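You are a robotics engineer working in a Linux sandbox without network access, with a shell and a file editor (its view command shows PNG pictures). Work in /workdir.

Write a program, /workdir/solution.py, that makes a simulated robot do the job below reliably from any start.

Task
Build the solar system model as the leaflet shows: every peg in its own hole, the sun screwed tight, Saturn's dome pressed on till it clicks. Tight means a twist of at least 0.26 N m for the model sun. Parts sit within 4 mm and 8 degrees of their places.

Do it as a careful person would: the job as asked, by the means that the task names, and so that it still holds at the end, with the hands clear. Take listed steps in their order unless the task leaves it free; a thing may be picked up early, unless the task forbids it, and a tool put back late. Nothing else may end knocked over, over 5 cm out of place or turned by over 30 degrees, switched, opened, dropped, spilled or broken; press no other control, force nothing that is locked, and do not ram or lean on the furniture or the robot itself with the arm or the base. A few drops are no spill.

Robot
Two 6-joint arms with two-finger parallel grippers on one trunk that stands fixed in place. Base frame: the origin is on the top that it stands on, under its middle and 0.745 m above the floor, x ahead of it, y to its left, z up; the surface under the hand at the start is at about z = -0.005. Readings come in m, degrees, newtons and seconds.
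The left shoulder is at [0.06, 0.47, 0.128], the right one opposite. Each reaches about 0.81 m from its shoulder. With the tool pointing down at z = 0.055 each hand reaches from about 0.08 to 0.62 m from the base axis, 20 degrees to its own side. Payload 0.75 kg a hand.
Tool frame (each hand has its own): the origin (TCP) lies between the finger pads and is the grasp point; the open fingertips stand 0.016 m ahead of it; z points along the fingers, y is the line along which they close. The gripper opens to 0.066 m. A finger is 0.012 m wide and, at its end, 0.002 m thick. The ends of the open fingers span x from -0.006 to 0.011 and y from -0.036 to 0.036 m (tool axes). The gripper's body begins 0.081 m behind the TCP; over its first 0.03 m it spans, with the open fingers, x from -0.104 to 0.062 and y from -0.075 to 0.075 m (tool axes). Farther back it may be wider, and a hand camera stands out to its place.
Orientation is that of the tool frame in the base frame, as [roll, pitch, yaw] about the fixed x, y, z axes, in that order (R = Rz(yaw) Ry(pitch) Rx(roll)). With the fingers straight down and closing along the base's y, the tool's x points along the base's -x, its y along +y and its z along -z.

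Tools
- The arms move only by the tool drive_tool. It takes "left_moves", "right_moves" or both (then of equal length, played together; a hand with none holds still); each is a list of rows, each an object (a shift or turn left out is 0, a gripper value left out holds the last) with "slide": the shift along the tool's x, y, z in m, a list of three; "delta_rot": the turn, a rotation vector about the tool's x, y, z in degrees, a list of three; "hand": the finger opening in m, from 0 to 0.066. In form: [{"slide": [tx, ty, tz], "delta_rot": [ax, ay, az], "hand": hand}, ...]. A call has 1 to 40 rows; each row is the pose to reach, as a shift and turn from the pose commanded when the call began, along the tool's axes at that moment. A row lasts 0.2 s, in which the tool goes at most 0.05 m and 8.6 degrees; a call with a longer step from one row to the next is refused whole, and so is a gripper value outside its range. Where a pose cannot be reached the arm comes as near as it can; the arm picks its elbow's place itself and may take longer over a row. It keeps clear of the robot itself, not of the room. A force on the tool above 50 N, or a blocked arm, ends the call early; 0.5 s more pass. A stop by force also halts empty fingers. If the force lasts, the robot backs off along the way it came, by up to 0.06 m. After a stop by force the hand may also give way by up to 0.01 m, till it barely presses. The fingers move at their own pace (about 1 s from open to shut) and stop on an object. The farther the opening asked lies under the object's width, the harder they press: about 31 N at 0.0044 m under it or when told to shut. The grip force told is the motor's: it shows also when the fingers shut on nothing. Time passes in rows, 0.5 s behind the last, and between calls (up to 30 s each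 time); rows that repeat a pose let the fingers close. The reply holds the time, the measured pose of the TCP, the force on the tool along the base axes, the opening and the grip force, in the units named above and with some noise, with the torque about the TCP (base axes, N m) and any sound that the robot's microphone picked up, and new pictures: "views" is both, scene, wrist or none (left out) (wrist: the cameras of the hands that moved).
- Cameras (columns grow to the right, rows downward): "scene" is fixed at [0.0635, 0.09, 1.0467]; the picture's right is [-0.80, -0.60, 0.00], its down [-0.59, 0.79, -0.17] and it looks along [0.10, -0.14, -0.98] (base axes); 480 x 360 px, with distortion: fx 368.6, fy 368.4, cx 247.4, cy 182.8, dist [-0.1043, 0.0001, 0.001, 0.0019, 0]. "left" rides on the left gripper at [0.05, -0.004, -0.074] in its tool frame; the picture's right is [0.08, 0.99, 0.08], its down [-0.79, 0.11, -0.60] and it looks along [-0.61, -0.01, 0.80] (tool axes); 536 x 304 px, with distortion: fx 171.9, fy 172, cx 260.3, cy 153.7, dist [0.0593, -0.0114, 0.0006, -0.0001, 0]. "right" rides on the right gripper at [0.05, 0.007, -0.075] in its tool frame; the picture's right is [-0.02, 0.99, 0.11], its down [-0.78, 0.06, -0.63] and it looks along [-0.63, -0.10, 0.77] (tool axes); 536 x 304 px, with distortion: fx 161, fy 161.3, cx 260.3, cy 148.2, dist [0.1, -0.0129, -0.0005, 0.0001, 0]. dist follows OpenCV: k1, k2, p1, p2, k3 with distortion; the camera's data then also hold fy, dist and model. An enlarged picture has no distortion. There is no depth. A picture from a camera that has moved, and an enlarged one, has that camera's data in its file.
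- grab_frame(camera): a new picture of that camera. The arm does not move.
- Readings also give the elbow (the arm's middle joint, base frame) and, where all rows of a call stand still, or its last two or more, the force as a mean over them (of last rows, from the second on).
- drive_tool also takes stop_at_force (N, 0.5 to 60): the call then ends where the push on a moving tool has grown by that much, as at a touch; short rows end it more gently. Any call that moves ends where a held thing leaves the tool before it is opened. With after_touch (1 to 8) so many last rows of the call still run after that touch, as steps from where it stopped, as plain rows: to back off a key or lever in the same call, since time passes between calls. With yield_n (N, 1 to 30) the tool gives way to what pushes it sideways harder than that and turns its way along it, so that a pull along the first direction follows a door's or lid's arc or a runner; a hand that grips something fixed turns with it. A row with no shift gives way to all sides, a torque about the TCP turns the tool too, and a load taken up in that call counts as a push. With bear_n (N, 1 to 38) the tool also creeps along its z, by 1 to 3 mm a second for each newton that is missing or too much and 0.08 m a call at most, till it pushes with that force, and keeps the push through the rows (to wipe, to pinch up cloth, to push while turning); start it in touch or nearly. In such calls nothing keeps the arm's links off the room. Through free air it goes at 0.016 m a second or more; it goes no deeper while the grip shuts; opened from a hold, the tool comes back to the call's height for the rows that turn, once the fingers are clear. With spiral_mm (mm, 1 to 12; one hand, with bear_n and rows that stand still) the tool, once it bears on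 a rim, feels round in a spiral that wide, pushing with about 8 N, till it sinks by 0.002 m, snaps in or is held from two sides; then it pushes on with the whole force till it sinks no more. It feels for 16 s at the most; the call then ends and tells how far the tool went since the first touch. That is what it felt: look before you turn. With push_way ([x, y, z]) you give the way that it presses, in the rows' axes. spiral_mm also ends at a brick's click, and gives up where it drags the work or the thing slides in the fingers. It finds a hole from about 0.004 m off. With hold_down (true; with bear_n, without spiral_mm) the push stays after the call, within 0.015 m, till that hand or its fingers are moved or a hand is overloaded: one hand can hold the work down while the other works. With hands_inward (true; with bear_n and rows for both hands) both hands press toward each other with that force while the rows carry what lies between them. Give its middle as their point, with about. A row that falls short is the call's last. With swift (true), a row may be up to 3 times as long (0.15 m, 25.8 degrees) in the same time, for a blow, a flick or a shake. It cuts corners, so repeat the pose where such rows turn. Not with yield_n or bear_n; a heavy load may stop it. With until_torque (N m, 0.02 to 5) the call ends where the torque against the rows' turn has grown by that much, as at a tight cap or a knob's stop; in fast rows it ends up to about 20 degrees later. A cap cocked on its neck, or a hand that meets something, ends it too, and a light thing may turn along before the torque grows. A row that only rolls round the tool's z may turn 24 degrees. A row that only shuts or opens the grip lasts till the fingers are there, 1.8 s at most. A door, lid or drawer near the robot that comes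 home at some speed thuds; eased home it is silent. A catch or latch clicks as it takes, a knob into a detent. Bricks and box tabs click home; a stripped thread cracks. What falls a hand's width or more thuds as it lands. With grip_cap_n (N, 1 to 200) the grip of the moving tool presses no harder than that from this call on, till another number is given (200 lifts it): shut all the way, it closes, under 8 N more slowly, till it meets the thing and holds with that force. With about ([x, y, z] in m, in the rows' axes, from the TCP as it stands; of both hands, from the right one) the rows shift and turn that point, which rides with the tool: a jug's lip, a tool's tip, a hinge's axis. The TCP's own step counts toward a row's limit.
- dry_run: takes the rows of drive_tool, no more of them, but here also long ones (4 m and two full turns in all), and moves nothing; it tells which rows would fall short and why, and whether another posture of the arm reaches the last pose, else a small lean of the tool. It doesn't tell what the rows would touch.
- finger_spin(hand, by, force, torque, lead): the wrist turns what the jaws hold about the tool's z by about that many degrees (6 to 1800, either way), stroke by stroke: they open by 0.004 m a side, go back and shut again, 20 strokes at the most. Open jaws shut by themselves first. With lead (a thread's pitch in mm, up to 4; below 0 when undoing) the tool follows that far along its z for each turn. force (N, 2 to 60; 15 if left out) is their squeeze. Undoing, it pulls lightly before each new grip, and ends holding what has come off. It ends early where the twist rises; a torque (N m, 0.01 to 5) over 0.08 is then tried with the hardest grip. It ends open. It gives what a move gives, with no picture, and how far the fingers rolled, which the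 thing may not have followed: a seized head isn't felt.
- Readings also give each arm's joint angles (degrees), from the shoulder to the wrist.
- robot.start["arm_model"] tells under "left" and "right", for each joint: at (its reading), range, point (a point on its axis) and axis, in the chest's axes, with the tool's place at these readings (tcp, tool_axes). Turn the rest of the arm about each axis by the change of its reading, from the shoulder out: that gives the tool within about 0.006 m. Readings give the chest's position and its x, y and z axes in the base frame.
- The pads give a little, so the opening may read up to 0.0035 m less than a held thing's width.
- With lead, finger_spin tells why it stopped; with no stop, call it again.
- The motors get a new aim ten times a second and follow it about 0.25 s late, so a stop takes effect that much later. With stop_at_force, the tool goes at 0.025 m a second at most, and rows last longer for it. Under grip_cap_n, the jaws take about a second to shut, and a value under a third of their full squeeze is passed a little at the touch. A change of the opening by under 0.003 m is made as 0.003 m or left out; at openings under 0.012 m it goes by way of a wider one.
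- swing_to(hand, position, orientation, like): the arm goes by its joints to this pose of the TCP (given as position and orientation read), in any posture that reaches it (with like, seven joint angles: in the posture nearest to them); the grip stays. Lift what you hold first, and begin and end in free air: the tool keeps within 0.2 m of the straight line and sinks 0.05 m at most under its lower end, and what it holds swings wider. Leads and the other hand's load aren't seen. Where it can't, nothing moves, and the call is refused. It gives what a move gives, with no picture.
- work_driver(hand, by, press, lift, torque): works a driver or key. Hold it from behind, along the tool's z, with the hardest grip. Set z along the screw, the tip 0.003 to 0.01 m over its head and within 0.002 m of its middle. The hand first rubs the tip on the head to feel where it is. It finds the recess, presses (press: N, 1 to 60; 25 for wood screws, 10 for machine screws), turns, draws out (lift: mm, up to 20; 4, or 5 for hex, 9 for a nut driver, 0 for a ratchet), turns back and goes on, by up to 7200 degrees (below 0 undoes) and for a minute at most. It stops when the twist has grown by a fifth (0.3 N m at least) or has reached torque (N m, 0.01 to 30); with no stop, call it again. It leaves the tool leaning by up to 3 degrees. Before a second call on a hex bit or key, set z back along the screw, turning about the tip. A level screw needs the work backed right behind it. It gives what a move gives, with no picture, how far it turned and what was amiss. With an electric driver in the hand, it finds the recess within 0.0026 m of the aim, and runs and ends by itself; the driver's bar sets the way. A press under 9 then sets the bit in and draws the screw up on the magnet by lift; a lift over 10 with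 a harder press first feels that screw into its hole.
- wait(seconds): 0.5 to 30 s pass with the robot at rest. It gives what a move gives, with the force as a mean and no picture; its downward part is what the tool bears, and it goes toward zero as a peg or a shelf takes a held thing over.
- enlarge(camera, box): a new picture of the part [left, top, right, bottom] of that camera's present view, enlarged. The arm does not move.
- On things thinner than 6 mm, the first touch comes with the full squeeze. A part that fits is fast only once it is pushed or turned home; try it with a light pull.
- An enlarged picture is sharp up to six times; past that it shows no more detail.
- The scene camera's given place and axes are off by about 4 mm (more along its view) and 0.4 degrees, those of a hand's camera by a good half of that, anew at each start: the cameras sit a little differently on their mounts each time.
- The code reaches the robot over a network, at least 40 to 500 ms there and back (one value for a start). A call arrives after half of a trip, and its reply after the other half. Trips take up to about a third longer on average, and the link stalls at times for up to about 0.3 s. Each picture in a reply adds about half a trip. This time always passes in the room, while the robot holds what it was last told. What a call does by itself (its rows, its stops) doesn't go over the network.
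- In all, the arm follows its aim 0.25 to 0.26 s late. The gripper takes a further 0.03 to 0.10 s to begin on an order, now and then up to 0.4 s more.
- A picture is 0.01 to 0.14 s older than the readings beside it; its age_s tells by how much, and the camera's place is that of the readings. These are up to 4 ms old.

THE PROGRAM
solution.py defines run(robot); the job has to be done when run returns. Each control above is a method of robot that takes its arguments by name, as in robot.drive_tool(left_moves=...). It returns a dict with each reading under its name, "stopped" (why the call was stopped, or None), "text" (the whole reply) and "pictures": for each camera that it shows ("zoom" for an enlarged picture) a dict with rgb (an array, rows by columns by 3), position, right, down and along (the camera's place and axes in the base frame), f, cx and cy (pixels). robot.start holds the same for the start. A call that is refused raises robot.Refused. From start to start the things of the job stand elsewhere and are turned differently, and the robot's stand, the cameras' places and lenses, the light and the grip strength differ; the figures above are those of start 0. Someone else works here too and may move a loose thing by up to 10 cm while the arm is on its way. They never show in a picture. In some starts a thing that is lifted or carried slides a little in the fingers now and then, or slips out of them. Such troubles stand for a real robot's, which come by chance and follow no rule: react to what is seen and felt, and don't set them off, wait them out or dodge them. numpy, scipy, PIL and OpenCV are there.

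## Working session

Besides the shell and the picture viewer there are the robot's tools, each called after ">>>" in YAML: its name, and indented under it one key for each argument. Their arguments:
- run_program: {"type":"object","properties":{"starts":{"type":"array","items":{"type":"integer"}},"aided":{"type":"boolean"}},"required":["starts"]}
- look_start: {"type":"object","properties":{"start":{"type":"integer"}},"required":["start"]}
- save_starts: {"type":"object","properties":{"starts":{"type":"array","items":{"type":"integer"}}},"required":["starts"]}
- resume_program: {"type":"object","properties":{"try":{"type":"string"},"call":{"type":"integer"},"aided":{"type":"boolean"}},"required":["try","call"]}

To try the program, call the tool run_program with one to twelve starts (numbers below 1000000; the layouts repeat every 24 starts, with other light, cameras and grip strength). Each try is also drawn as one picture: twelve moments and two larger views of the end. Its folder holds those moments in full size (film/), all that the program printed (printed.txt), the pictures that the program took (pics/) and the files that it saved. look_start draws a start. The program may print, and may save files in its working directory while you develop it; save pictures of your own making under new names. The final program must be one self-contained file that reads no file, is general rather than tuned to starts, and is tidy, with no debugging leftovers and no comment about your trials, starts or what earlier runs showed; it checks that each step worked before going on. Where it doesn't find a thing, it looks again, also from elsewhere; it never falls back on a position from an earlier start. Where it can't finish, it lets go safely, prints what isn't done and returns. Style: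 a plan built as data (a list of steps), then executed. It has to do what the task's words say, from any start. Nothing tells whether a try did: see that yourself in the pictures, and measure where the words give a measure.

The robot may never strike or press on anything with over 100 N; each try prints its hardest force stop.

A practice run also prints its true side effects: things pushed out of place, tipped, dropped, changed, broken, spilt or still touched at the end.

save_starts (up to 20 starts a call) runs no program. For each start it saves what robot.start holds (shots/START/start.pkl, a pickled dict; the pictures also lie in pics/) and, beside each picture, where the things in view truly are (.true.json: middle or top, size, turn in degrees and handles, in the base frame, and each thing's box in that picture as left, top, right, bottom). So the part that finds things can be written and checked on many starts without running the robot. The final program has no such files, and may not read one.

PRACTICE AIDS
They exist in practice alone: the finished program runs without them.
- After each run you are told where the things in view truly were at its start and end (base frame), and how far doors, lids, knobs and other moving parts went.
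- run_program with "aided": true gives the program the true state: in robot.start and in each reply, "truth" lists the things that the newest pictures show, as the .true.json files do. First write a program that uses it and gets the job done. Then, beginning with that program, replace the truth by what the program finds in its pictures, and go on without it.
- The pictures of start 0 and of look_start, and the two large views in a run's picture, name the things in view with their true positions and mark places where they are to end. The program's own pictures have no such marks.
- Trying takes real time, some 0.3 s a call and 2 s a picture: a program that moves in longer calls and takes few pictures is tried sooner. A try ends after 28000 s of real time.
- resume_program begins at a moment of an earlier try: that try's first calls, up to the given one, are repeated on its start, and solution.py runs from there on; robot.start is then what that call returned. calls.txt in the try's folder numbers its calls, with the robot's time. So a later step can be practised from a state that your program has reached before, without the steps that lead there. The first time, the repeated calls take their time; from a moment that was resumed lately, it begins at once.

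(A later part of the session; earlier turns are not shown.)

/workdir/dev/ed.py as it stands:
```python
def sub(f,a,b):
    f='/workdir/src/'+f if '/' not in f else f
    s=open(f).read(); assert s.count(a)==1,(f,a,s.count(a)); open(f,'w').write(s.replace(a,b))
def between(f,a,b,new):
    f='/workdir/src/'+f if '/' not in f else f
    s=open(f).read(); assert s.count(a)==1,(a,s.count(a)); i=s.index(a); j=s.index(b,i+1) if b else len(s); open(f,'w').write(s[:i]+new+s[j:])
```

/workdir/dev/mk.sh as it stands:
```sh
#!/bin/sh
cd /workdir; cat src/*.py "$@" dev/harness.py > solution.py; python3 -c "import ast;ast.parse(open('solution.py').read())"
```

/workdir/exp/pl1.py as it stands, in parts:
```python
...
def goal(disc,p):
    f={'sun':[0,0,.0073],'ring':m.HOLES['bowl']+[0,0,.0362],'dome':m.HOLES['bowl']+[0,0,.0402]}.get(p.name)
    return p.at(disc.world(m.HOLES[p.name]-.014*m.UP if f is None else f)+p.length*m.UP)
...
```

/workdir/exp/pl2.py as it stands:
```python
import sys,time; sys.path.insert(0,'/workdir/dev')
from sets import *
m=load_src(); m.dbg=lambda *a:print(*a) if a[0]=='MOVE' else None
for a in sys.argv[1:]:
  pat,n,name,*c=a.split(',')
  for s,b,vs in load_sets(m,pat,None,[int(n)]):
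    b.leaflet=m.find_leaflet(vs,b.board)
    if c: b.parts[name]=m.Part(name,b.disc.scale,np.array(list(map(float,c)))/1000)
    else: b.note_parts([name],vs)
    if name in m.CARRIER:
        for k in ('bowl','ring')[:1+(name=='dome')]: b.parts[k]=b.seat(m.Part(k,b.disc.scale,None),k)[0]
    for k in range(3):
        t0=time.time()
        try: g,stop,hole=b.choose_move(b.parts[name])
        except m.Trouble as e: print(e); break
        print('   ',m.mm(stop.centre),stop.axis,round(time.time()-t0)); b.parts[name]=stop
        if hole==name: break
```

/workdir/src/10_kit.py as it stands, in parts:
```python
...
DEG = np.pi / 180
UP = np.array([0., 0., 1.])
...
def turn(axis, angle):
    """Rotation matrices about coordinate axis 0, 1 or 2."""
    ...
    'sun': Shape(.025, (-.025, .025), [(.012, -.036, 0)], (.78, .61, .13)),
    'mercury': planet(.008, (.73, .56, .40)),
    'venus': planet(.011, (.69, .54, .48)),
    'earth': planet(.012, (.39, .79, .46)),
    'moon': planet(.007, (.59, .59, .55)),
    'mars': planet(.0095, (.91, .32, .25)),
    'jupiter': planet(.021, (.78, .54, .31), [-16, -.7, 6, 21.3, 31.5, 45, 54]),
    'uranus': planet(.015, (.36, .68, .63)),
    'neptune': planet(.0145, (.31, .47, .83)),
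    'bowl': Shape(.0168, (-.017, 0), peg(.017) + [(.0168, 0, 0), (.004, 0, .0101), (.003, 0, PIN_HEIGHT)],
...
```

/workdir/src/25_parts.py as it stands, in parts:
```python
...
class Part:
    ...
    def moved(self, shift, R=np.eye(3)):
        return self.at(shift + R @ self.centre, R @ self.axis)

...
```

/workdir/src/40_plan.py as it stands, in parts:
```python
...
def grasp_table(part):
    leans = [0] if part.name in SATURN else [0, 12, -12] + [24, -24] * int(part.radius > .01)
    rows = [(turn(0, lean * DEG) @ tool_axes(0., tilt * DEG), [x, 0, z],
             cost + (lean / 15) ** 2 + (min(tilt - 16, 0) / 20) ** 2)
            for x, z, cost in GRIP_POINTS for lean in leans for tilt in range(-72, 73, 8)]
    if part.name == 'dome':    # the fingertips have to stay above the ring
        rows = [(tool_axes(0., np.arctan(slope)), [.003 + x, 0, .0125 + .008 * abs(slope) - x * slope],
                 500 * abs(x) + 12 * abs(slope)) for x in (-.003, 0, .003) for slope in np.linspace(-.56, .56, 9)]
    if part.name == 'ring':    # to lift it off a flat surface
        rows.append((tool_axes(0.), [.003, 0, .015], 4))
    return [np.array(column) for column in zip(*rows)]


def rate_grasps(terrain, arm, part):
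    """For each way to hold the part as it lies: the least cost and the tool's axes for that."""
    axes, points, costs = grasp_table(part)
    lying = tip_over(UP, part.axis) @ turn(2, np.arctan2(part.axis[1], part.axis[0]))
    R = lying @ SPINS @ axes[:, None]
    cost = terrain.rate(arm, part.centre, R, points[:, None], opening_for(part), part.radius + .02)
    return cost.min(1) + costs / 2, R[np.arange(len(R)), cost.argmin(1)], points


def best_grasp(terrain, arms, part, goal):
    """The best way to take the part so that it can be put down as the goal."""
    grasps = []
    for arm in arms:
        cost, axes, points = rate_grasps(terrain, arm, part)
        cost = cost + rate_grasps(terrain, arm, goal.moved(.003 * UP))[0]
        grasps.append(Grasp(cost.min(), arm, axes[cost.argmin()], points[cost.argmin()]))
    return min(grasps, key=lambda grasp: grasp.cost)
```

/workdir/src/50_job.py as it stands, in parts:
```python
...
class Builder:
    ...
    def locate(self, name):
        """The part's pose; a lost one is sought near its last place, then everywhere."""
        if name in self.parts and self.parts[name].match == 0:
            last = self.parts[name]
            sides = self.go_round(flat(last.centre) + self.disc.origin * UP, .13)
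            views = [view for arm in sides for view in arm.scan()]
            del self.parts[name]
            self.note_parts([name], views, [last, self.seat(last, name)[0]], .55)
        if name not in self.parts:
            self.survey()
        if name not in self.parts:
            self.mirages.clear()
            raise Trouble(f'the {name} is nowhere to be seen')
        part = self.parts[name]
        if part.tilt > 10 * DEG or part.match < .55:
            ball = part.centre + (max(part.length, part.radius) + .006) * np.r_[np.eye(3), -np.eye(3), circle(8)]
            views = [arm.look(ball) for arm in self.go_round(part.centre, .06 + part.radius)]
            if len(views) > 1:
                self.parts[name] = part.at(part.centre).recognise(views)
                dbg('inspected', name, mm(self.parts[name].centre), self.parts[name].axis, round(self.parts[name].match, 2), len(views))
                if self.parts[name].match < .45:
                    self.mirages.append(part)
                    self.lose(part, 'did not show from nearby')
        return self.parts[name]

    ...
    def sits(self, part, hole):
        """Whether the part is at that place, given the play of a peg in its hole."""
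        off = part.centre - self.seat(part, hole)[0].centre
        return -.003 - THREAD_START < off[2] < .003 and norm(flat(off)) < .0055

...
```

```bash
cd /workdir && export OMP_NUM_THREADS=1; cat > /tmp/e.py <<'E'
from ed import *
for a,b in (('.69, .54, .48','.71, .53, .46'),('.73, .56, .40','.74, .55, .39'),('.91, .32, .25','.93, .28, .22'),('.59, .59, .55','.61, .59, .53'),('.39, .79, .46','.41, .79, .43'),('.36, .68, .63','.37, .69, .62'),('.31, .47, .83','.32, .47, .82'),('.78, .54, .31','.79, .53, .30')): sub('10_kit.py',a,b)
sub('40_plan.py',"""    rows = [(turn(0, lean * DEG)""","""    tilts = [tilt for tilt in range(-136, 137, 8) if abs(abs(tilt) - part.tilt / DEG) < 73]
    rows = [(turn(0, lean * DEG)""")
sub('40_plan.py',"for tilt in range(-72, 73, 8)]","for tilt in tilts]")
sub('40_plan.py',"def rate_grasps(terrain, arm, part):","def rate_grasps(terrain, arm, table, part):")
sub('40_plan.py',"axes, points, costs = grasp_table(part)","axes, points, costs = table")
between('40_plan.py',"    grasps = []\n","        grasps.append","""    grasps, table = [], grasp_table(part)
    for arm in arms:
        cost, axes, points = rate_grasps(terrain, arm, table, part)
        cost = cost + rate_grasps(terrain, arm, table, goal.moved(.003 * UP))[0]
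""")
sub('50_job.py',"if part.tilt > 10 * DEG or part.match < .55:","if part.tilt > 10 * DEG or part.match < .65 or name == 'sun' and not self.sits(part, name):")
E
PYTHONPATH=dev python3 /tmp/e.py; (python3 exp/pl2.py 019_start78,892,bowl > /tmp/a.txt 2>&1 & python3 exp/pl2.py 019_start79,985,bowl > /tmp/b.txt 2>&1; wait); cat /tmp/a.txt /tmp/b.txt | sed 's/  */ /g'; grep -h "  press " runs/019_start{75,77,80,82,87,93,97}/dbg.txt | cut -d']' -f2- | sed 's/  */ /g'; grep -c "NO TRACK" runs/019*/dbg.txt | cut -d: -f2 | xargs; python3 dev/tw.py 019 | cut -c1-250
```

```text
MOVE bowl to None right cost 17.4 direct 117.0 tilt 25 axis in tool [-0.866 -0. 0.5 ] [-1. 0. 12.]
 [ 100. -160. 12.4] [0.9645 0. 0.2639] 3
MOVE bowl to bowl right cost 3.3 direct 3.3 tilt 35 axis in tool [-0.6428 0. -0.766 ] [2. 0. 8.]
 [382.9 -31.9 56.3] [0. 0. 1.] 0
MOVE bowl to None right cost 14.2 direct 116.6 tilt 21 axis in tool [-0.866 0. 0.5 ] [2. 0. 8.]
 [ 100. -160. 10.] [-0.9645 0. 0.2639] 3
MOVE bowl to bowl right cost 3.2 direct 3.2 tilt 35 axis in tool [-0.6428 0. -0.766 ] [2. 0. 8.]
 [ 374.2 -140.1 55.2] [0. 0. 1.] 0
 press 8 [-0. -1. -0.3] [-0.2, -0.5, 10.2] 
 press 12 [-0. -0.9 -1.1] [2.8, 1.8, 14.9] snap
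 press 8 [ 0.1 0.6 -1.7] [1.9, 3.2, 12.0] snap
 press 8 [-2.2 -3. -0.9] [3.2, 3.2, 12.7] snap
 press 8 [-0.1 -1.5 -1.6] [0.7, -0.6, 12.7] snap
 press 8 [-0.9 -0.8 -1.2] [-2.1, -1.4, 13.3] 
 press 12 [-1. -1.7 -1.6] [-2.6, -3.9, 14.9] snap
 press 8 [-1.5 -2.2 -2.8] [1.2, 1.7, 10.9] snap
 press 8 [-1.8 -1.3 -1.7] [0.1, -0.1, 11.0] snap
0 0 0 0 0 0 0 0 0 0 0 0
019_start75 
stroke [ 0.1 -0.1  8.3] to go 1216 [2.2, 3.2, 14.9] 0.047 
rolled 165 [-0.05, 0.09, 0.11] [1.2, 1.7, 10.7] 0.047 
tight 0 [ 0.2 -0.   6.1] 
stroke [ 0.1 -0.   6. ] to go 885 [0.7, 1.4, 14.6] 0.0473 
rolled 164 [-0.33, -0.74, 0.12] [0.3, 1.2, 9.9] 0.0473 
tight 0 [ 0.2 -0.1  4. ] 
stroke [ 0.  -0.1  3.9] to go 571 [2.1, 3.0, 15.2] 0.0475 
rolled 164 [-0.16, -0.09, 0.15] [2.1, 1.5, 10.4] 0.0473 
tight 0 [ 0.2 -0.   1.8] 
stroke [-0.  -0.1  1.6] to go 241 [0.3, 0.8, 13.8] 0.0473 
rolled 5 [-0.21, -0.13, 0.13] [0.2, 0.9, 13.2] 0.0473 5.5:.1/16 8.2:.11/14 10.5:.08/14 13.5:.1/14 15.7:.1/13 18.2:.08/11 20.6:.09/13 23.3:.08/12 25.7:.1/14 28.0:.1/14 30.9:.12/13 32.7:.16/16 35.6:.1/13 37.7:.13/13 40.4:.1/14 43.2:.08/12 45.2:.17/12 4
tight 0.63 [ 0.3  0.1 -0. ]
019_start77 
stroke [ 0. -0.  7.] to go 1071 [1.0, 0.9, 12.7] 0.0454 
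rolled 164 [-0.02, 0.2, 0.05] [1.1, 2.0, 8.0] 0.0454 
tight 0 [0.1 0.  4.9] 
stroke [ 0.  -0.1  4.8] to go 744 [1.6, 3.3, 13.9] 0.0451 
rolled 164 [0.02, 0.05, 0.11] [0.5, -0.9, 9.9] 0.0449 
tight 0 [0.2 0.  3. ] 
stroke [ 0.1 -0.1  2.8] to go 431 [-0.2, 4.6, 14.4] 0.0451 
rolled 165 [0.02, 0.28, 0.07] [1.2, -0.1, 11.1] 0.0451 
tight 0 [0.1 0.1 0.9] 
stroke [ 0.  -0.1  0.7] to go 109 [-0.1, -1.9, 12.4] 0.0451 
rolled -126 [-0.18, 0.02, 0.11] [-0.2, -0.4, 11.6] 0.0451 -125.6:.09/15 -123.2:.06/15 -120.6:.1/15 -118.2:.08/16 -115.5:.13/16 -113.3:.06/16 -110.7:.08/16 -107.9:.08/16 -105.5:.09/15 -103.2:.08/15 -100.8:.09/15 -98.4:.08/16 -96.0:.05/15 -93.2:.09/14 
tight 0.76 [0.  0.  0.2]
019_start78 
stroke [ 0.1 -0.2  7.6] to go 1131 [2.0, -3.7, 15.5] 0.0464 
rolled 164 [-0.25, 0.28, 0.15] [2.5, -4.7, 14.4] 0.0464 
tight 0 [-0.2 -0.   5.6] 
stroke [-0.  -0.   5.6] to go 824 [0.3, -0.6, 13.8] 0.0467 
rolled 164 [-0.26, 0.3, 0.14] [0.1, -0.8, 10.4] 0.0461 
tight 0 [ 0.1 -0.   3.6] 
stroke [-0.   0.1  3.5] to go 526 [0.4, 1.3, 13.6] 0.047 
rolled 164 [-0.39, 0.34, 0.09] [2.2, -1.8, 12.6] 0.0467 
tight 0 [-0.   0.   1.3] 
stroke [-0.   0.1  1.3] to go 190 [3.1, -4.1, 16.0] 0.0464 
rolled -44 [-0.46, 0.13, 0.11] [-1.8, 2.4, 12.4] 0.0464 -44.2:.08/16 -42.1:.11/18 -39.4:.11/17 -36.8:.15/18 -34.5:.11/18 -31.9:.08/18 -29.4:.12/18 -26.7:.13/17 -24.4:.18/15 -23.5:.12/13 -20.9:.12/16 -18.6:.13/15 -15.9:.1/16 -13.6:.13/14 -10.4:.11/14 
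tight 0.5 [0.2 0.  0.1]
019_start79 
stroke [-0.1 -0.1  8. ] to go 1169 [1.1, 1.8, 13.8] 0.0479 
rolled 164 [-0.2, -0.33, 0.11] [2.2, 1.3, 12.8] 0.0479 
tight 0 [ 0.1 -0.1  5.8] 
stroke [ 0.  -0.1  5.7] to go 835 [0.5, -1.1, 11.9] 0.0476 
rolled 164 [0.06, 0.37, 0.14] [-0.3, -1.9, 11.6] 0.0469 
tight 0 [ 0.1 -0.1  3.7] 
stroke [ 0.2 -0.   3.7] to go 542 [0.6, 0.8, 13.0] 0.0479 
rolled 164 [0.1, -0.17, 0.11] [-0.3, 0.2, 9.2] 0.0479 
tight 0 [ 0.1 -0.1  1.3] 
stroke [ 0.1 -0.1  1.4] to go 199 [-0.8, -0.1, 13.5] 0.0479 
rolled -41 [0.3, -0.34, 0.1] [-1.6, -3.9, 11.4] 0.0479 -40.5:.11/16 -38.1:.09/14 -35.5:.07/13 -33.2:.09/15 -30.2:.07/15 -27.9:.1/14 -25.7:.15/14 -23.1:.12/16 -20.9:.16/18 -17.8:.08/15 -15.7:.13/15 -12.7:.11/15 -10.6:.15/18 -7.9:.16/16 -5.5:.13/16 -2.
tight 0.85 [ 0.1  0.1 -0.1]
019_start80 
stroke [-0.  -0.1  7. ] to go 1055 [1.6, 3.4, 10.6] 0.046 
rolled 164 [-0.22, -0.1, 0.1] [3.3, 6.5, 10.5] 0.046 
tight 0 [ 0.2 -0.   4.9] 
stroke [-0. -0.  5.] to go 747 [2.0, 1.6, 12.6] 0.046 
rolled 164 [-0.31, -0.58, 0.17] [2.5, 5.6, 7.2] 0.0452 
tight 0 [ 0.1 -0.1  2.9] 
stroke [ 0.1 -0.1  2.9] to go 437 [-1.3, -1.0, 11.9] 0.046 
rolled 164 [-0.13, -0.1, 0.09] [0.8, 1.8, 6.9] 0.0448 
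tight 0 [ 0.1 -0.1  0.7] 
stroke [ 0.  -0.1  0.8] to go 114 [1.0, 0.9, 13.8] 0.0464 
rolled -119 [-0.64, -0.13, 0.11] [3.3, 4.3, 13.4] 0.0464 -118.3:.11/17 -116.0:.1/15 -113.3:.11/17 -111.2:.14/17 -108.7:.09/18 -106.0:.15/17 -103.7:.11/17 -100.8:.14/17 -98.7:.14/18 -95.8:.15/16 -93.6:.16/17 -90.9:.08/16 -88.3:.13/17 -86.1:.13/18 -83.
tight 0.9 [-0.   0.1  0.2]
019_start82 
stroke [ 0.  -0.1  5.7] to go 885 [0.3, -1.0, 10.8] 0.0447 
rolled 165 [-0.07, 0.03, 0.07] [2.3, 4.3, 10.9] 0.0439 
tight 0 [ 0.2 -0.1  3.2] 
stroke [-0.  -0.   3.6] to go 556 [-1.5, -0.4, 11.8] 0.0449 
rolled 164 [0.11, -0.01, 0.11] [1.4, 1.6, 8.6] 0.0449 
tight 0 [ 0.1 -0.   1.7] 
stroke [ 0.  -0.1  1.6] to go 251 [-1.6, -0.9, 11.2] 0.045 
rolled 13 [0.35, 0.07, 0.12] [-0.8, -0.7, 10.2] 0.045 12.7:.09/14 15.0:.14/15 17.7:.1/14 20.3:.11/15 23.0:.06/16 25.3:.08/16 27.4:.12/14 30.0:.13/14 32.6:.13/14 34.8:.12/14 38.0:.06/13 40.0:.13/14 42.7:.05/14 45.0:.12/17 47.6:.13/13 49.9:.12/15 52.2:
tight 0.62 [ 0.2  0.1 -0.2]
019_start84 
stroke [ 0.2 -0.2  6.6] to go 993 [1.6, -3.2, 14.4] 0.0464 
rolled 165 [-0.55, 0.37, 0.12] [0.4, -2.0, 7.9] 0.046 
tight 0 [-0.1  0.1  3.9] 
stroke [0.  0.1 4. ] to go 595 [1.2, -3.7, 14.5] 0.046 
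rolled 164 [-0.33, 0.42, 0.07] [3.6, -3.6, 6.8] 0.0456 
tight 0 [-0. -0.  2.] 
stroke [0.  0.  1.9] to go 293 [-0.5, -0.2, 10.7] 0.046 
rolled 56 [0.28, 0.67, 0.16] [3.4, -3.9, 8.0] 0.046 56.7:.02/13 59.2:.09/14 61.2:.13/14 64.3:.13/15 66.5:.13/15 68.7:.13/12 71.3:.13/13 73.7:.13/14 76.6:.17/15 79.2:.15/16 81.2:.23/14 82.7:.18/12 82.9:.19/13 84.4:.17/12 86.7:.24/15 87.5:.28/14 89.0:.
tight 0.68 [ 0.1 -0.   0. ]
019_start85 
stroke [ 0.1 -0.1  5.9] to go 892 [-0.3, 0.5, 10.9] 0.0461 
rolled 164 [0.37, 0.22, 0.09] [0.2, -1.8, 10.3] 0.0461 
tight 0 [ 0.3 -0.   4. ] 
stroke [ 0.1 -0.1  3.9] to go 588 [-0.5, -0.4, 13.1] 0.0461 
rolled 164 [0.21, -0.15, 0.16] [-0.1, 0.3, 9.7] 0.0461 
tight 0 [ 0.2 -0.1  1.4] 
stroke [ 0.1 -0.1  1.6] to go 241 [0.4, -1.8, 14.4] 0.0461 
rolled 2 [-0.42, -0.6, 0.13] [2.1, 5.1, 10.9] 0.0461 2.5:.01/15 4.5:.1/16 7.2:.05/18 9.7:.05/17 12.3:.09/16 14.9:.05/15 17.4:.07/17 19.7:.09/14 22.5:.04/17 24.7:.07/15 27.3:.08/17 29.8:.07/14 32.4:.08/16 35.0:.09/17 37.3:.07/14 40.1:.1/17 42.4:.09/16
tight 0.8 [0.2 0.  0.1]
019_start86 
stroke [-0.2 -0.   7.2] to go 1071 [2.1, -1.4, 16.9] 0.047 
rolled 164 [-0.03, 0.12, 0.11] [0.1, -1.2, 10.3] 0.0462 
tight 0 [-0.1  0.1  5. ] 
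stroke [0.  0.1 5. ] to go 743 [-1.1, 0.7, 12.8] 0.0467 
rolled 165 [-0.79, 0.58, 0.09] [-1.4, 3.9, 9.4] 0.0467 
tight 0 [-0.1  0.   3. ] 
stroke [0.  0.  2.9] to go 435 [0.5, -2.0, 13.7] 0.0467 
rolled 165 [-0.62, 0.62, 0.11] [1.3, -2.5, 10.9] 0.0467 
tight 0 [ 0. -0.  1.] 
stroke [ 0.1 -0.   0.9] to go 131 [2.1, -3.6, 15.4] 0.047 
rolled -106 [0.68, 0.67, 0.17] [3.0, -7.1, 16.5] 0.047 -106.1:.13/18 -104.0:.16/17 -101.1:.13/17 -98.6:.12/19 -96.3:.15/16 -93.6:.14/18 -91.2:.13/19 -88.8:.14/17 -86.4:.11/15 -83.6:.08/16 -81.4:.18/16 -80.2:.18/16 -79.2:.18/16 -78.4:.17/15 -76.0:.23/
tight 0.93 [ 0.1  0.2 -0.1]
019_start87 
stroke [-0.1  0.   7.7] to go 1174 [-1.1, -3.1, 13.2] 0.0456 
rolled 165 [-0.32, -0.21, 0.07] [2.1, 5.1, 13.2] 0.0456 
tight 0 [ 0.2 -0.   5.1] 
stroke [ 0.  -0.1  5.2] to go 797 [-0.7, 0.0, 12.0] 0.0456 
rolled 164 [-0.24, -0.17, 0.11] [1.4, 2.4, 12.7] 0.0456 
tight 0 [ 0.1 -0.2  2.9] 
stroke [ 0.1 -0.1  3. ] to go 453 [-1.3, -2.0, 11.6] 0.0452 
rolled 164 [-0.27, -0.41, 0.1] [0.7, 2.5, 10.0] 0.0452 
tight 0 [0.1 0.  1.3] 
stroke [0.2 0.1 1.4] to go 216 [1.0, 1.1, 11.8] 0.0455 
rolled -19 [-0.18, -0.22, 0.18] [1.0, 1.3, 11.5] 0.0452 -18.7:.07/15 -16.6:.18/15 -15.5:.18/16 -14.4:.17/13 -12.0:.22/15 -11.3:.22/14 -9.9:.3/17 -9.3:.23/16 -8.2:.22/15 -7.1:.24/17 -6.2:.26/13 -5.2:.24/15 -4.1:.28/17 -2.9:.24/15 -2.3:.26/17 -1.3:.23/
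tight 0.95 [-0.1  0.1  0.3]
019_start93 
stroke [0.  0.1 7.3] to go 1056 [1.3, -2.7, 11.2] 0.046 
rolled 165 [-0.21, -0.04, 0.09] [-0.2, -1.1, 6.2] 0.0452 
tight 0 [-0.1  0.2  4.9] 
stroke [0.  0.2 5.3] to go 763 [1.2, -3.6, 16.3] 0.0479 
rolled 164 [-0.14, 0.06, 0.09] [2.9, -4.3, 6.1] 0.0452 
tight 0 [-0.   0.1  2.9] 
stroke [0.  0.1 2.9] to go 417 [1.5, -2.8, 13.6] 0.0479 
rolled 165 [-0.11, 0.27, 0.09] [3.3, -4.8, 13.2] 0.0479 
tight 0 [-0.   0.1  0.6] 
stroke [0.  0.1 0.7] to go 94 [0.0, 0.7, 14.7] 0.0479 
rolled -144 [0.03, 0.2, 0.12] [-0.6, 0.5, 14.9] 0.0479 -143.2:.12/16 -141.0:.14/17 -138.5:.14/17 -136.1:.13/18 -133.5:.12/18 -130.9:.13/17 -128.3:.12/16 -125.9:.14/17 -123.5:.12/16 -121.0:.18/17 -120.1:.14/16 -117.5:.12/18 -114.9:.14/18 -112.4:.15/17
tight 0.61 [0.  0.2 0.2]
019_start97 
stroke [ 0.1 -0.1  6.2] to go 969 [0.2, 0.6, 12.4] 0.0441 
rolled 164 [-0.15, -0.17, 0.01] [-1.3, -2.0, 8.3] 0.0441 
tight 0 [ 0.1 -0.1  4.2] 
stroke [ 0.  -0.1  4.1] to go 637 [1.9, 4.7, 16.6] 0.0444 
rolled 165 [-0.19, -0.03, 0.05] [1.3, 4.1, 14.3] 0.0441 
tight 0 [ 0.1 -0.1  2.1] 
stroke [ 0.  -0.1  2.1] to go 325 [1.8, 2.8, 13.7] 0.0437 
rolled 89 [-0.07, -0.1, 0.05] [1.6, 3.2, 9.8] 0.043 89.5:.04/18 91.7:.04/15 94.0:.1/16 96.4:.06/16 99.0:.05/16 101.5:.05/15 103.9:.07/16 106.5:.05/15 109.1:.07/15 111.6:.05/15 113.9:.03/17 116.3:.07/15 119.2:.07/15 121.5:.1/15 123.8:.09/15 126.6:.03/
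tight 0 [ 0.1 -0.1  0.1] 
stroke [ 0.  -0.1  0. ] to go 7 [0.9, 1.4, 11.7] 0.0434 -154.6:-0.04/17 -152.7:.2/17 -151.9:.23/14 -151.0:.22/14 -150.0:.25/14 -149.0:.27/14 -148.0:.26/14 -147.0:.29/14 -146.0:.25/13 -144.9:.27/13 -144.1:.3/13 -143.1:.27/14 -142.1:.27/13 -141.5:.4/14
tight 0.81 [-0.  -0.1 -0. ]
```

```bash
cd /workdir && sh dev/mk.sh && wc -l src/*.py solution.py && cat src/50_job.py
```

```text
   155 src/10_kit.py
   234 src/20_view.py
   286 src/25_parts.py
   306 src/30_arm.py
   121 src/40_plan.py
   499 src/50_job.py
  1652 solution.py
  3253 total


# ------------------------------------------------------------------ the job

# Poses of the left hand (the right one mirrors them): x, y, z, heading and tilt in degrees.
REST = (.28, .45, .22, 0, 0)
SURVEY = [(.29, .05, .20, -20, 0), (.19, .02, .15, 10, 20), (.21, .05, .18, -160, 5),
          (.14, .20, .18, -70, 15), (.12, .30, .20, 10, 0), (.24, .42, .20, -120, 0),
          (.27, .42, .19, 0, 5), (.42, .42, .19, -70, 0), (.33, .24, .18, 0, 10),
          (.37, .20, .17, -110, 15)]
CARRIER = {'ring': 'bowl', 'dome': 'ring'}
GAPS = [.024, .018, .013, .008, .003]
# Twists in N m as read, which includes up to 0.15 of the wrist's own friction.
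TIGHT, THREAD_END = .42, .6


class Trouble(Exception):
    """Something did not work out; the step may be tried again."""


class Builder:
    """Knows where things are, and has a method for each kind of step in PLAN."""

    def __init__(self, robot):
        self.arms = [Arm(robot, side) for side in ('left', 'right')]
        self.arm = self.disc = self.board = self.leaflet = self.calibration = None
        self.parts, self.mirages, self.done = {}, [], []

    @property
    def fitted(self):
        return [name for action, name in self.done if action == 'fit']

    @property
    def snapped(self):
        return any('snap' in arm.heard for arm in self.arms)

    # -- getting about

    def terrain(self, without=None):
        parts = [part for part in self.parts.values() if part.name != without]
        return Terrain(self.board, self.leaflet, self.disc, parts)

    def swing(self, arm, x, y, z, heading, tilt):
        goal = np.array([x, arm.sign * y, z]), tool_axes(arm.sign * heading * DEG, tilt * DEG)
        arm.follow(arm.arc([arm.pose(), goal]))

    def use(self, arm):
        """Make room for this arm (or for none) by sending the one at work to its rest."""
        if self.arm not in (None, arm):
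            self.travel(np.multiply(REST[:3], [1, self.arm.sign, 1]), tool_axes(0.))
        self.arm = arm

    def travel(self, p, R, opening=None):
        """Rise, cross as low as is safe, and come down to the pose."""
        arm = self.arm
        terrain, (p0, R0) = self.terrain(), arm.pose()
        points = np.r_[hand_points(arm.opening), arm.load.bounds() if arm.load else [TCP]]
        routes = []
        for bend in (0, -.04, .04, -.08, .08):
            path, axes = arm.arc([(p0, R0), (p, R)])
            bow = np.sin(np.linspace(0, np.pi, len(path)))[:, None]
            path += bend * bow * unit(flat(path - arm.shoulder))
            level = (path[:, 2] + terrain.depths(path, axes, points)[-1]).max() + .018
            path[:, 2] = np.linspace(max(level, p0[2]), max(level, p[2]), len(path))
            routes.append((level + abs(bend) / 2 - 2 * min(0, arm.leeway(path, axes).min()), path, axes))
        cost, path, axes = min(routes, key=lambda route: route[0])
        dbg('  travel', mm(p), 'level', mm(path[[0, -1], 2]), 'cost', round(cost, 3), 'leeway', round(arm.leeway(path, axes).min() / DEG))
        if cost > .6:
            raise Trouble('there is no free way for the hand')
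        stopped = path[0, 2] > p0[2] + .003 and arm.slide(path[0], pace=.025)
        arm.reset_aim()
        stopped = stopped or arm.follow((path, axes), opening=opening)
        if stopped or path[-1, 2] > p[2] + .003 and arm.slide(p, R, pace=.02):
            raise Trouble('the arm was stopped on its way')

    # -- looking

    def calibrate(self, arm):
        if self.disc is None:
            ahead = np.array([.31, 0, .02])
            self.disc = Disc.find(arm.look(ahead + circle(8) * [.15, .24, 0]), ahead)
            if self.disc is None:
                return
            self.calibration = Calibration(self.arms, self.disc)
        view = arm.look(self.disc.world(.115 * circle(12)))
        covariance = self.disc.track(view) if self.disc.snap(view) else None
        if covariance is None and len(self.calibration.sights[arm]) > 2:
            view.place()
            covariance = self.disc.track(view)
        if covariance is not None:
            self.calibration.add(view, covariance)

    def survey(self, _=None):
        """Take pictures all over the table and find the parts; the first time, calibrate too."""
        self.use(None)
        views = []
        for arm in self.arms:
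            self.swing(arm, *REST)
            arm.reset_aim()
        for arm in self.arms:
            arm.grip(OPEN)
            for pose in SURVEY:
                self.swing(arm, *pose)
                views += arm.scan()
                if self.board is None:
                    self.calibrate(arm)
            self.swing(arm, *REST)
        if self.disc is None or min(map(len, self.calibration.sights.values())) < 4:
            self.disc = None
            raise Trouble('the orbit disc was not seen well enough')
        self.board = self.board or Disc(self.disc.origin, self.disc.yaw, self.disc.scale)
        dbg('disc', self.disc.origin, self.disc.yaw / DEG, self.disc.scale, [len(s) for s in self.calibration.sights.values()])
        for view in views:
            view.place()
        self.leaflet = find_leaflet(views, self.board)
        self.note_parts([name for name in SHAPES if name not in self.fitted], views)

    def note_parts(self, names, views, hints=(), least=0.):
        """Find these parts where nothing else is known to be."""
        terrain = self.terrain()
        stacked = [name for name in self.fitted if name in SATURN]
        taken = self.mirages + [part for part in self.parts.values() if part.name not in names + stacked]

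        def possible(part):
            lowest = terrain.ground[terrain.cells(part.centre)] + part.least_height - .004
            return part.centre[2] > lowest and all(norm(part.centre - p.centre) > p.radius for p in taken)

        found = find_parts(names, views, self.disc, possible, hints) if views else {}
        dbg('found', *[f'{n}{mm(p.centre).round().astype(int).tolist()} t{p.tilt / DEG:.0f} m{p.match:.2f}' for n, p in found.items()])
        self.parts.update({name: part for name, part in found.items() if part.match > least})

    def go_round(self, centre, distance):
        """Take the camera to several sides of a place, pausing at each."""
        terrain, point = self.terrain(), distance * UP
        axes = (SPINS[:, None] @ tool_axes(0., np.arange(0, 41, 10) * DEG)).reshape(4, -1, 3, 3)[:, :15]
        costs = {arm: terrain.rate(arm, centre, axes, point, OPEN, 0) for arm in self.arms}
        self.use(min(self.arms, key=lambda arm: np.minimum(costs[arm].min(1), 8).sum()))
        sides = [R[cost.argmin()] for R, cost in zip(axes, costs[self.arm]) if cost.min() < 8]
        for R in sorted(sides, key=lambda R: self.arm.joints(centre - R @ point, R)[5]):
            self.travel(centre - R @ point, R, OPEN)
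            yield self.arm

    def locate(self, name):
        """The part's pose; a lost one is sought near its last place, then everywhere."""
        if name in self.parts and self.parts[name].match == 0:
            last = self.parts[name]
            sides = self.go_round(flat(last.centre) + self.disc.origin * UP, .13)
            views = [view for arm in sides for view in arm.scan()]
            del self.parts[name]
            self.note_parts([name], views, [last, self.seat(last, name)[0]], .55)
        if name not in self.parts:
            self.survey()
        if name not in self.parts:
            self.mirages.clear()
            raise Trouble(f'the {name} is nowhere to be seen')
        part = self.parts[name]
        if part.tilt > 10 * DEG or part.match < .65 or name == 'sun' and not self.sits(part, name):
            ball = part.centre + (max(part.length, part.radius) + .006) * np.r_[np.eye(3), -np.eye(3), circle(8)]
            views = [arm.look(ball) for arm in self.go_round(part.centre, .06 + part.radius)]
            if len(views) > 1:
                self.parts[name] = part.at(part.centre).recognise(views)
                dbg('inspected', name, mm(self.parts[name].centre), self.parts[name].axis, round(self.parts[name].match, 2), len(views))
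                if self.parts[name].match < .45:
                    self.mirages.append(part)
                    self.lose(part, 'did not show from nearby')
        return self.parts[name]

    def lose(self, part, how):
        self.parts[part.name] = part.at(part.centre, part.axis)
        self.done = [step for step in self.done if step[1] != part.name]
        raise Trouble(f'the {part.name} {how}')

    def see(self, part, slack=.02):
        """A fresh fit of the part, from where the hand is."""
        seen = part.refit(self.arm.look(part.bounds(.01)), slack)
        dbg('  see', part.name, mm(seen.centre - part.centre), 'foot', mm(seen.foot - part.foot), 'tilt', round(seen.tilt / DEG, 1), 'match', round(seen.match, 2))
        if seen.match < .38 or norm(seen.centre - part.centre) > .007:
            self.lose(part, 'is not where it was')
        self.parts[part.name] = seen
        return seen

    def see_disc(self, near):
        """Place the disc anew, most exactly near that point, and with it all that it carries."""
        view = self.arm.look(self.disc.world(.115 * circle(12)))
        if self.disc.track(view) is None:
            view = self.arm.look()
            if not self.disc.snap(view) or self.disc.track(view) is None:
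                dbg('  NO TRACK')
                return
        C, M = self.arm.camera(view.joints)
        D = M @ view.M.T
        R = turn(2, rotvec(D)[2])
        shift = C + D @ (near - view.C) - R @ near
        dbg('  disc', mm(shift + R @ near - near), (rotvec(D) / DEG).round(2))
        self.disc = Disc(shift + R @ self.disc.origin, self.disc.yaw + rotvec(D)[2], self.disc.scale)
        for name in self.fitted:
            self.parts[name] = self.parts[name].moved(shift, R)

    def check_hold(self):
        arm = self.arm
        if not arm.holds(arm.load):
            part, arm.load = arm.held(), None
            self.lose(part.at(flat(part.centre) + self.disc.origin * UP), 'slipped out of the fingers')

    def see_load(self):
        """Measure how the part sits in the fingers."""
        self.check_hold()
        arm = self.arm
        part, (p, R) = arm.held(), arm.pose()
        seen = part.refit(arm.look(part.bounds(.012)), .02)
        dbg('  load', mm(R.T @ (seen.centre - p)), 'moved', mm(R.T @ (seen.centre - part.centre)), 'foot', mm(R.T @ (seen.foot - part.foot)), 'match', round(seen.match, 2), arm.reading('grip_width'))
        if seen.match > .45:
            arm.load = seen.moved(-R.T @ p, R.T)

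    # -- places

    def seat(self, part, hole):
        """The part as it is let go at that place, and how far it has sunk in or on by then."""
        axis, scale = UP, self.disc.scale
        if hole in HOLES:
            foot, sunk = self.disc.world(HOLES[hole] - HOLE_DEPTH * UP), scale * HOLE_DEPTH
        elif hole == 'sun':
            foot, sunk = self.disc.world(THREAD_START * UP), scale * (STUD_HEIGHT - THREAD_START)
        elif hole == 'ring':
            foot, axis, sunk = self.parts['bowl'].centre, self.parts['bowl'].axis, scale * PIN_HEIGHT
        else:
            ring, gap = self.parts['ring'], 0 if self.snapped else SNAP_TRAVEL
            foot, axis = ring.centre + (ring.top + gap) * ring.axis, ring.axis
            sunk = scale * PIN_HEIGHT - 2 * ring.top - gap
        return part.at(foot + part.length * axis, axis, self.disc.origin[2] + .001), sunk

    def sits(self, part, hole):
        """Whether the part is at that place, given the play of a peg in its hole."""
        off = part.centre - self.seat(part, hole)[0].centre
        return -.003 - THREAD_START < off[2] < .003 and norm(flat(off)) < .0055

    def resting_places(self, part, tilts):
        """Poses of the part, so far off the upright, on a free and level spot for each arm."""
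        spots = block(np.arange(.08, .42, .02), np.arange(-.34, .35, .02), [0.])
        terrain = self.terrain(part.name)
        ground = terrain.maps[-1][terrain.cells(spots[:, None] + np.r_[.04 * circle(12), [TCP]])]
        for arm in self.arms:
            best = np.argmin(30 * np.ptp(ground, axis=1) + norm(spots - [.15, .15 * arm.sign, 0], axis=1))
            for tilt, heading in itertools.product(tilts, circle(8)):
                height = max(part.length * np.cos(tilt) + part.rods[0, 0] * np.sin(tilt), part.radius * np.sin(tilt))
                axis = np.cos(tilt) * UP + np.sin(tilt) * heading
                yield part.at(spots[best] + (ground[best].max() + height) * UP, axis)

    def choose_move(self, part):
        """A grasp, and where it takes the part: to its own place, or where the grasp can be changed."""
        terrain, goal = self.terrain(part.name), self.seat(part, part.name)[0]
        direct = best_grasp(terrain, self.arms, part, goal)
        moves, stops = [(direct.cost, direct, goal, part.name)], []
        if direct.cost > 8 and part.name in HOLES:
            stops += [(self.seat(part, hole)[0], hole, 3) for hole in HOLES if hole not in self.fitted + [part.name]]
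        if direct.cost > 16 and part.tilt > 30 * DEG:
            stops += [(stop, None, 8) for stop in self.resting_places(part, [part.lying_tilt])]
        for stop, hole, bother in stops:
            first = best_grasp(terrain, self.arms, part, stop)
            moves.append((first.cost + best_grasp(terrain, self.arms, stop, goal).cost + bother, first, stop, hole))
        cost, grasp, stop, hole = min(moves, key=lambda move: move[0])
        dbg('MOVE', part.name, 'to', hole, grasp.arm.side, 'cost', round(cost, 1), 'direct', round(direct.cost, 1), 'tilt', round(angle_between(grasp.axes[:, 2], -UP) / DEG), 'axis in tool', grasp.axes.T @ part.axis, mm(grasp.point))
        if cost > 50:
            raise Trouble(f'the hands cannot get at the {part.name}')
        return grasp, stop, hole

    # -- handling

    def pick(self, part, grasp):
        _, arm, R, point = grasp
        self.use(arm)
        self.travel(part.centre - R @ (point + (part.radius + .02) * UP), R, opening_for(part))
        part = self.see(part)
        arm.approach(part.centre, R, point, R[:, 2], np.subtract(GAPS, GAPS[-1]))
        p, R = arm.pose()
        arm.grip(0)
        dbg('  shut', arm.reading('grip_width'), round(2 * part.radius, 4), arm.reading('ft_force'))
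        if not arm.holds(part):
            self.let_go(part)
            self.lose(part, 'was missed by the fingers')
        load = self.parts.pop(part.name).moved(-R.T @ p, R.T)
        arm.load = load.at(load.centre * [1, 0, 1], load.axis)
        arm.slide(p + .03 * UP, R, touch=True)
        self.see_load()

    def let_go(self, part):
        arm = self.arm
        arm.grip(opening_for(part))
        arm.load, self.parts[part.name] = None, part
        p, R = arm.pose()
        arm.slide(p - (part.radius + .02) * R[:, 2], R, pace=.008, touch=True)

    def best_axes(self, terrain, goal):
        """The cost and the tool's axes of the best way to hold the load as the goal."""
        load, down = self.arm.load, tool_axes(0.)
        R = tip_over(UP, goal.axis) @ SPINS @ tip_over(down @ load.axis, UP) @ down
        cost = terrain.rate(self.arm, goal.centre + .003 * UP, R, load.centre, opening_for(load), load.radius + .02)
        cost += .6 * (1 + R[..., 0] @ flat(self.disc.origin - goal.centre) / .1).clip(0, 2) ** 2    # the camera's view of the disc
        return cost.min(), R[cost.argmin()]

    def carry(self, goal, height):
        """Bring the load so high over its goal.  Gives the tool's axes."""
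        cost, R = self.best_axes(self.terrain(), goal)
        dbg('  carry cost', round(cost, 1))
        if cost > 60:
            raise Trouble(f'the {goal.name} sits badly in the fingers')
        self.travel(goal.foot + height * UP - R @ self.arm.load.foot, R)
        return R

    def lay_down(self, goal):
        R = self.carry(goal, .03)
        self.see_load()
        self.arm.approach(goal.centre, R, self.arm.load.centre, -UP, GAPS + [-.001, -.004])
        self.let_go(goal)

    def empty_hand(self):
        """Lay down what is still held after some trouble, as flat as the hand can."""
        if self.arm and self.arm.load:
            self.check_hold()
            load, terrain = self.arm.load, self.terrain()
            places = self.resting_places(load, np.linspace(0, load.lying_tilt, 5) if load.name in HOLES else [0])
            self.lay_down(min(places, key=lambda goal: self.best_axes(terrain, goal)[0] - 10 * goal.tilt))

    def insert(self, hole):
        """Set the load into its hole or onto its pin, and let go of it there."""
        arm, R = self.arm, None
        for attempt in range(8):
            goal, sunk = self.seat(arm.load, hole)
            if R is None:
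                R = self.carry(goal, sunk + .032)
            if hole in CARRIER:
                arm.slide(goal.foot + (sunk + .04) * UP - .035 * unit(flat(R[:, 0])), R, arm.load.foot)
            self.see_disc(goal.foot)
            if hole in CARRIER:
                self.see(self.parts[CARRIER[hole]])
            self.see_load()
            before, goal, tip = goal, self.seat(arm.load, hole)[0], arm.load.foot
            if norm(goal.foot - before.foot) > .008 or angle_between(R @ arm.load.axis, goal.axis) > 7 * DEG:
                R = None
                continue
            R, mouth = tip_over(R @ arm.load.axis, goal.axis) @ R, goal.foot + sunk * goal.axis
            aside = .0012 * (attempt > 3) * (-1) ** attempt * unit(flat(mouth - arm.camera(arm.angles)[0]))
            arm.approach(mouth + aside, R, tip, -goal.axis, GAPS + list(-np.arange(.002, sunk + .005, .004)))
            entered = mouth[2] - min(.005, .55 * sunk)
            if arm.place_of(tip)[2] > entered and attempt >= 2:
                arm.drive([arm.aim] * 3, bear_n=5, spiral_mm=3, push_way=(R.T @ -UP).tolist())
                dbg('  spiral', mm(arm.place_of(tip) - mouth), arm.reading('ft_force'))
            elif goal.foot[2] + .002 < arm.place_of(tip)[2] < mouth[2] - .002:
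                arm.press(6, tip)
                dbg('  pressed', mm(arm.place_of(tip) - mouth), arm.reading('ft_force'))
            dbg('  in', attempt, mm(arm.place_of(tip) - mouth), 'of', mm(sunk), arm.reading('ft_force'))
            self.check_hold()
            if arm.place_of(tip)[2] < entered:
                arm.press(0, tip)
                return self.let_go(goal)
            arm.slide(flat(arm.place_of(tip)) + (mouth[2] + .034) * UP, R, tip, touch=True)
            arm.reset_aim()
        raise Trouble(f'the {goal.name} does not go into its place')

    # -- the steps

    def fit(self, name):
        """Put the part in its place."""
        for _ in range(4):
            part = self.locate(name)
            if self.sits(part, name):
                return
            grasp, goal, hole = self.choose_move(part)
            self.pick(part, grasp)
            if hole is None:
                self.lay_down(goal)
                continue
            self.insert(hole)
            self.see_disc(goal.foot)
            goal, sunk = self.seat(part, hole)
            part = self.see(goal)
            if hole not in CARRIER:
                part.axis = unit(part.centre - goal.foot - sunk / 2 * UP)
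        raise Trouble(f'the {name} does not sit right')

    def screw(self, name):
        """Turn the sun down its thread in strokes, bearing on it so that the disc stays put."""
        self.use(min(self.arms, key=lambda arm: norm(arm.shoulder - self.disc.origin)))
        arm, point = self.arm, .007 * UP
        for _ in range(8):
            sun = self.parts[name]
            x, y, _ = sun.centre - arm.shoulder
            R = tool_axes(np.arctan2(y, x)) @ turn(2, -155 * DEG)
            self.travel(sun.centre + .04 * UP - R @ point, R, OPEN)
            self.see_disc(self.disc.origin)
            sun = self.see(sun.at(self.parts[name].centre, UP, self.disc.origin[2] + .001), slack=.001)
            to_go = (sun.foot - self.disc.origin)[2] / (self.disc.scale * THREAD_PITCH) * 2 * np.pi
            arm.approach(sun.centre, R, point, -UP, np.subtract(GAPS, GAPS[-1]))
            arm.grip(0)
            arm.press(9, point)
            dbg('stroke', mm(sun.foot - self.disc.origin), 'to go', round(to_go / DEG), arm.reading('ft_force'), arm.reading('grip_width'))
            free = min(arm.aim[5] + to_go - 80 * DEG, JOINT_LIMITS[5, 1])
            if free > arm.aim[5]:
                arm.roll(free, 14 * DEG, until_torque=.2)
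                dbg('  rolled', round(arm.angles[5] / DEG), arm.reading('wrist_torque'), arm.reading('ft_force'), arm.reading('grip_width'))
            twist = self.tighten(point) if arm.aim[5] < JOINT_LIMITS[5, 1] - 10 * DEG else 0
            arm.roll(arm.angles[5])
            arm.press(0, point)
            self.let_go(sun)
            self.see_disc(self.disc.origin)
            sun = self.see(self.parts[name], slack=.001)
            dbg('tight', twist, mm(sun.foot - self.disc.origin))
            if twist >= TIGHT and (sun.foot - self.disc.origin)[2] < .0015:
                return
        raise Trouble('the sun does not get tight')

    def tighten(self, point):
        """Turn on in small steps.  Gives the twist reached, or 0 if the stroke ends first."""
        arm, strain, most = self.arm, 0, 0
        arm.press(11, point)
        while arm.aim[5] < JOINT_LIMITS[5, 1]:
            twist = arm.reading('wrist_torque')[2]
            dbg('    twist', round(arm.angles[5] / DEG, 1), twist, arm.reading('ft_force'))
            strain, most = strain + max(0, twist - .3), max(most, twist)
            if twist >= THREAD_END or strain > 2:
                return most
            if twist > .3:
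                arm.press(11 + 4 * strain, point)
            arm.roll(arm.aim[5] + (1 if twist > .17 else 2.5) * DEG)
        return 0

    def click(self, name):
        """Press on the dome with the shut fingertips until it is heard to snap home."""
        if self.snapped:
            return
        dome, tips = self.parts[name], np.array([.003, 0, .016])
        terrain, axes = self.terrain(name), (SPINS[:, None] @ tool_axes(0., [0, .2, .4])).reshape(-1, 3, 3)
        costs = {arm: terrain.rate(arm, dome.centre + dome.top * UP, axes, tips, .03, .02) for arm in self.arms}
        self.use(min(self.arms, key=lambda arm: costs[arm].min()))
        arm, R = self.arm, axes[costs[self.arm].argmin()]
        self.travel(dome.centre + (dome.top + .03) * UP - R @ tips, R, .04)
        dome = self.see(dome)
        top = dome.centre + dome.top * UP
        arm.grip(0)
        arm.approach(top, R, tips, -UP, GAPS + [-.001, -.004])
        anchor = top
        for newtons in range(8, 41, 4):
            arm.press(newtons, tips, flat(anchor - arm.place_of(tips)))
            dbg('  press', newtons, mm(arm.place_of(tips) - top), arm.reading('ft_force'), arm.heard)
            drift = arm.place_of(tips) - top
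            anchor = anchor - .7 * drift
            if 'snap' in arm.heard or norm(drift) > .009:
                break
        arm.press(0, tips)
        arm.slide(top + .03 * UP, R, tips, touch=True)
        arm.grip(OPEN)
        if 'snap' not in arm.heard:
            raise Trouble('the dome did not click')

    def review(self, _):
        """Look at the finished model from all sides; what is out of place is fitted again."""
        views = []
        for arm in self.go_round(self.disc.origin, .14):
            views += arm.scan()
        self.see_disc(self.disc.origin)
        for name in [name for name in self.fitted if name != 'bowl']:
            part = self.seat(self.parts[name], name)[0] if name == 'dome' else self.parts[name]
            seen = part.at(part.centre, part.axis).fit(best_views(views, part.centre, part.radius),
                                                       (.001, .001) if name == 'dome' else (.003, .0015, .001), bool(part.prints))
            dbg('  review', name, mm(seen.centre - self.seat(seen, name)[0].centre), round(seen.match, 2))
            if seen.match < .35 or name != 'ring' and not self.sits(seen, name):
                self.lose(part, 'is out of its place')
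            self.parts[name] = seen


PLAN = [('survey', 'table'), ('fit', 'sun'), ('screw', 'sun'),
        ('fit', 'venus'), ('fit', 'mercury'),
        ('fit', 'mars'), ('fit', 'moon'), ('fit', 'earth'),
        ('fit', 'neptune'), ('fit', 'uranus'), ('fit', 'jupiter'),
        ('fit', 'bowl'), ('fit', 'ring'), ('fit', 'dome'), ('click', 'dome'), ('review', 'model')]


def run(robot):
    def attempt(action, *arguments):
        try:
            action(*arguments)
        except (Trouble, robot.Refused) as trouble:
            print('Trouble:', trouble)
            dbg('TROUBLE', trouble)
            return False
        return True

    builder, pending, failures = Builder(robot), PLAN, Counter()
    while pending and failures[pending[0]] < 5:
        action, name = step = pending[0]
        dbg('STEP', *step)
        if attempt(getattr(builder, action), name):
            builder.done.append(step)
        else:
            failures[step] += 1
            attempt(builder.empty_hand)
        pending = [step for step in PLAN if step not in builder.done]
    attempt(builder.use, None)
    print('Not done: ' + ', '.join(map(' '.join, pending)) if pending else 'The model is built.')
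```

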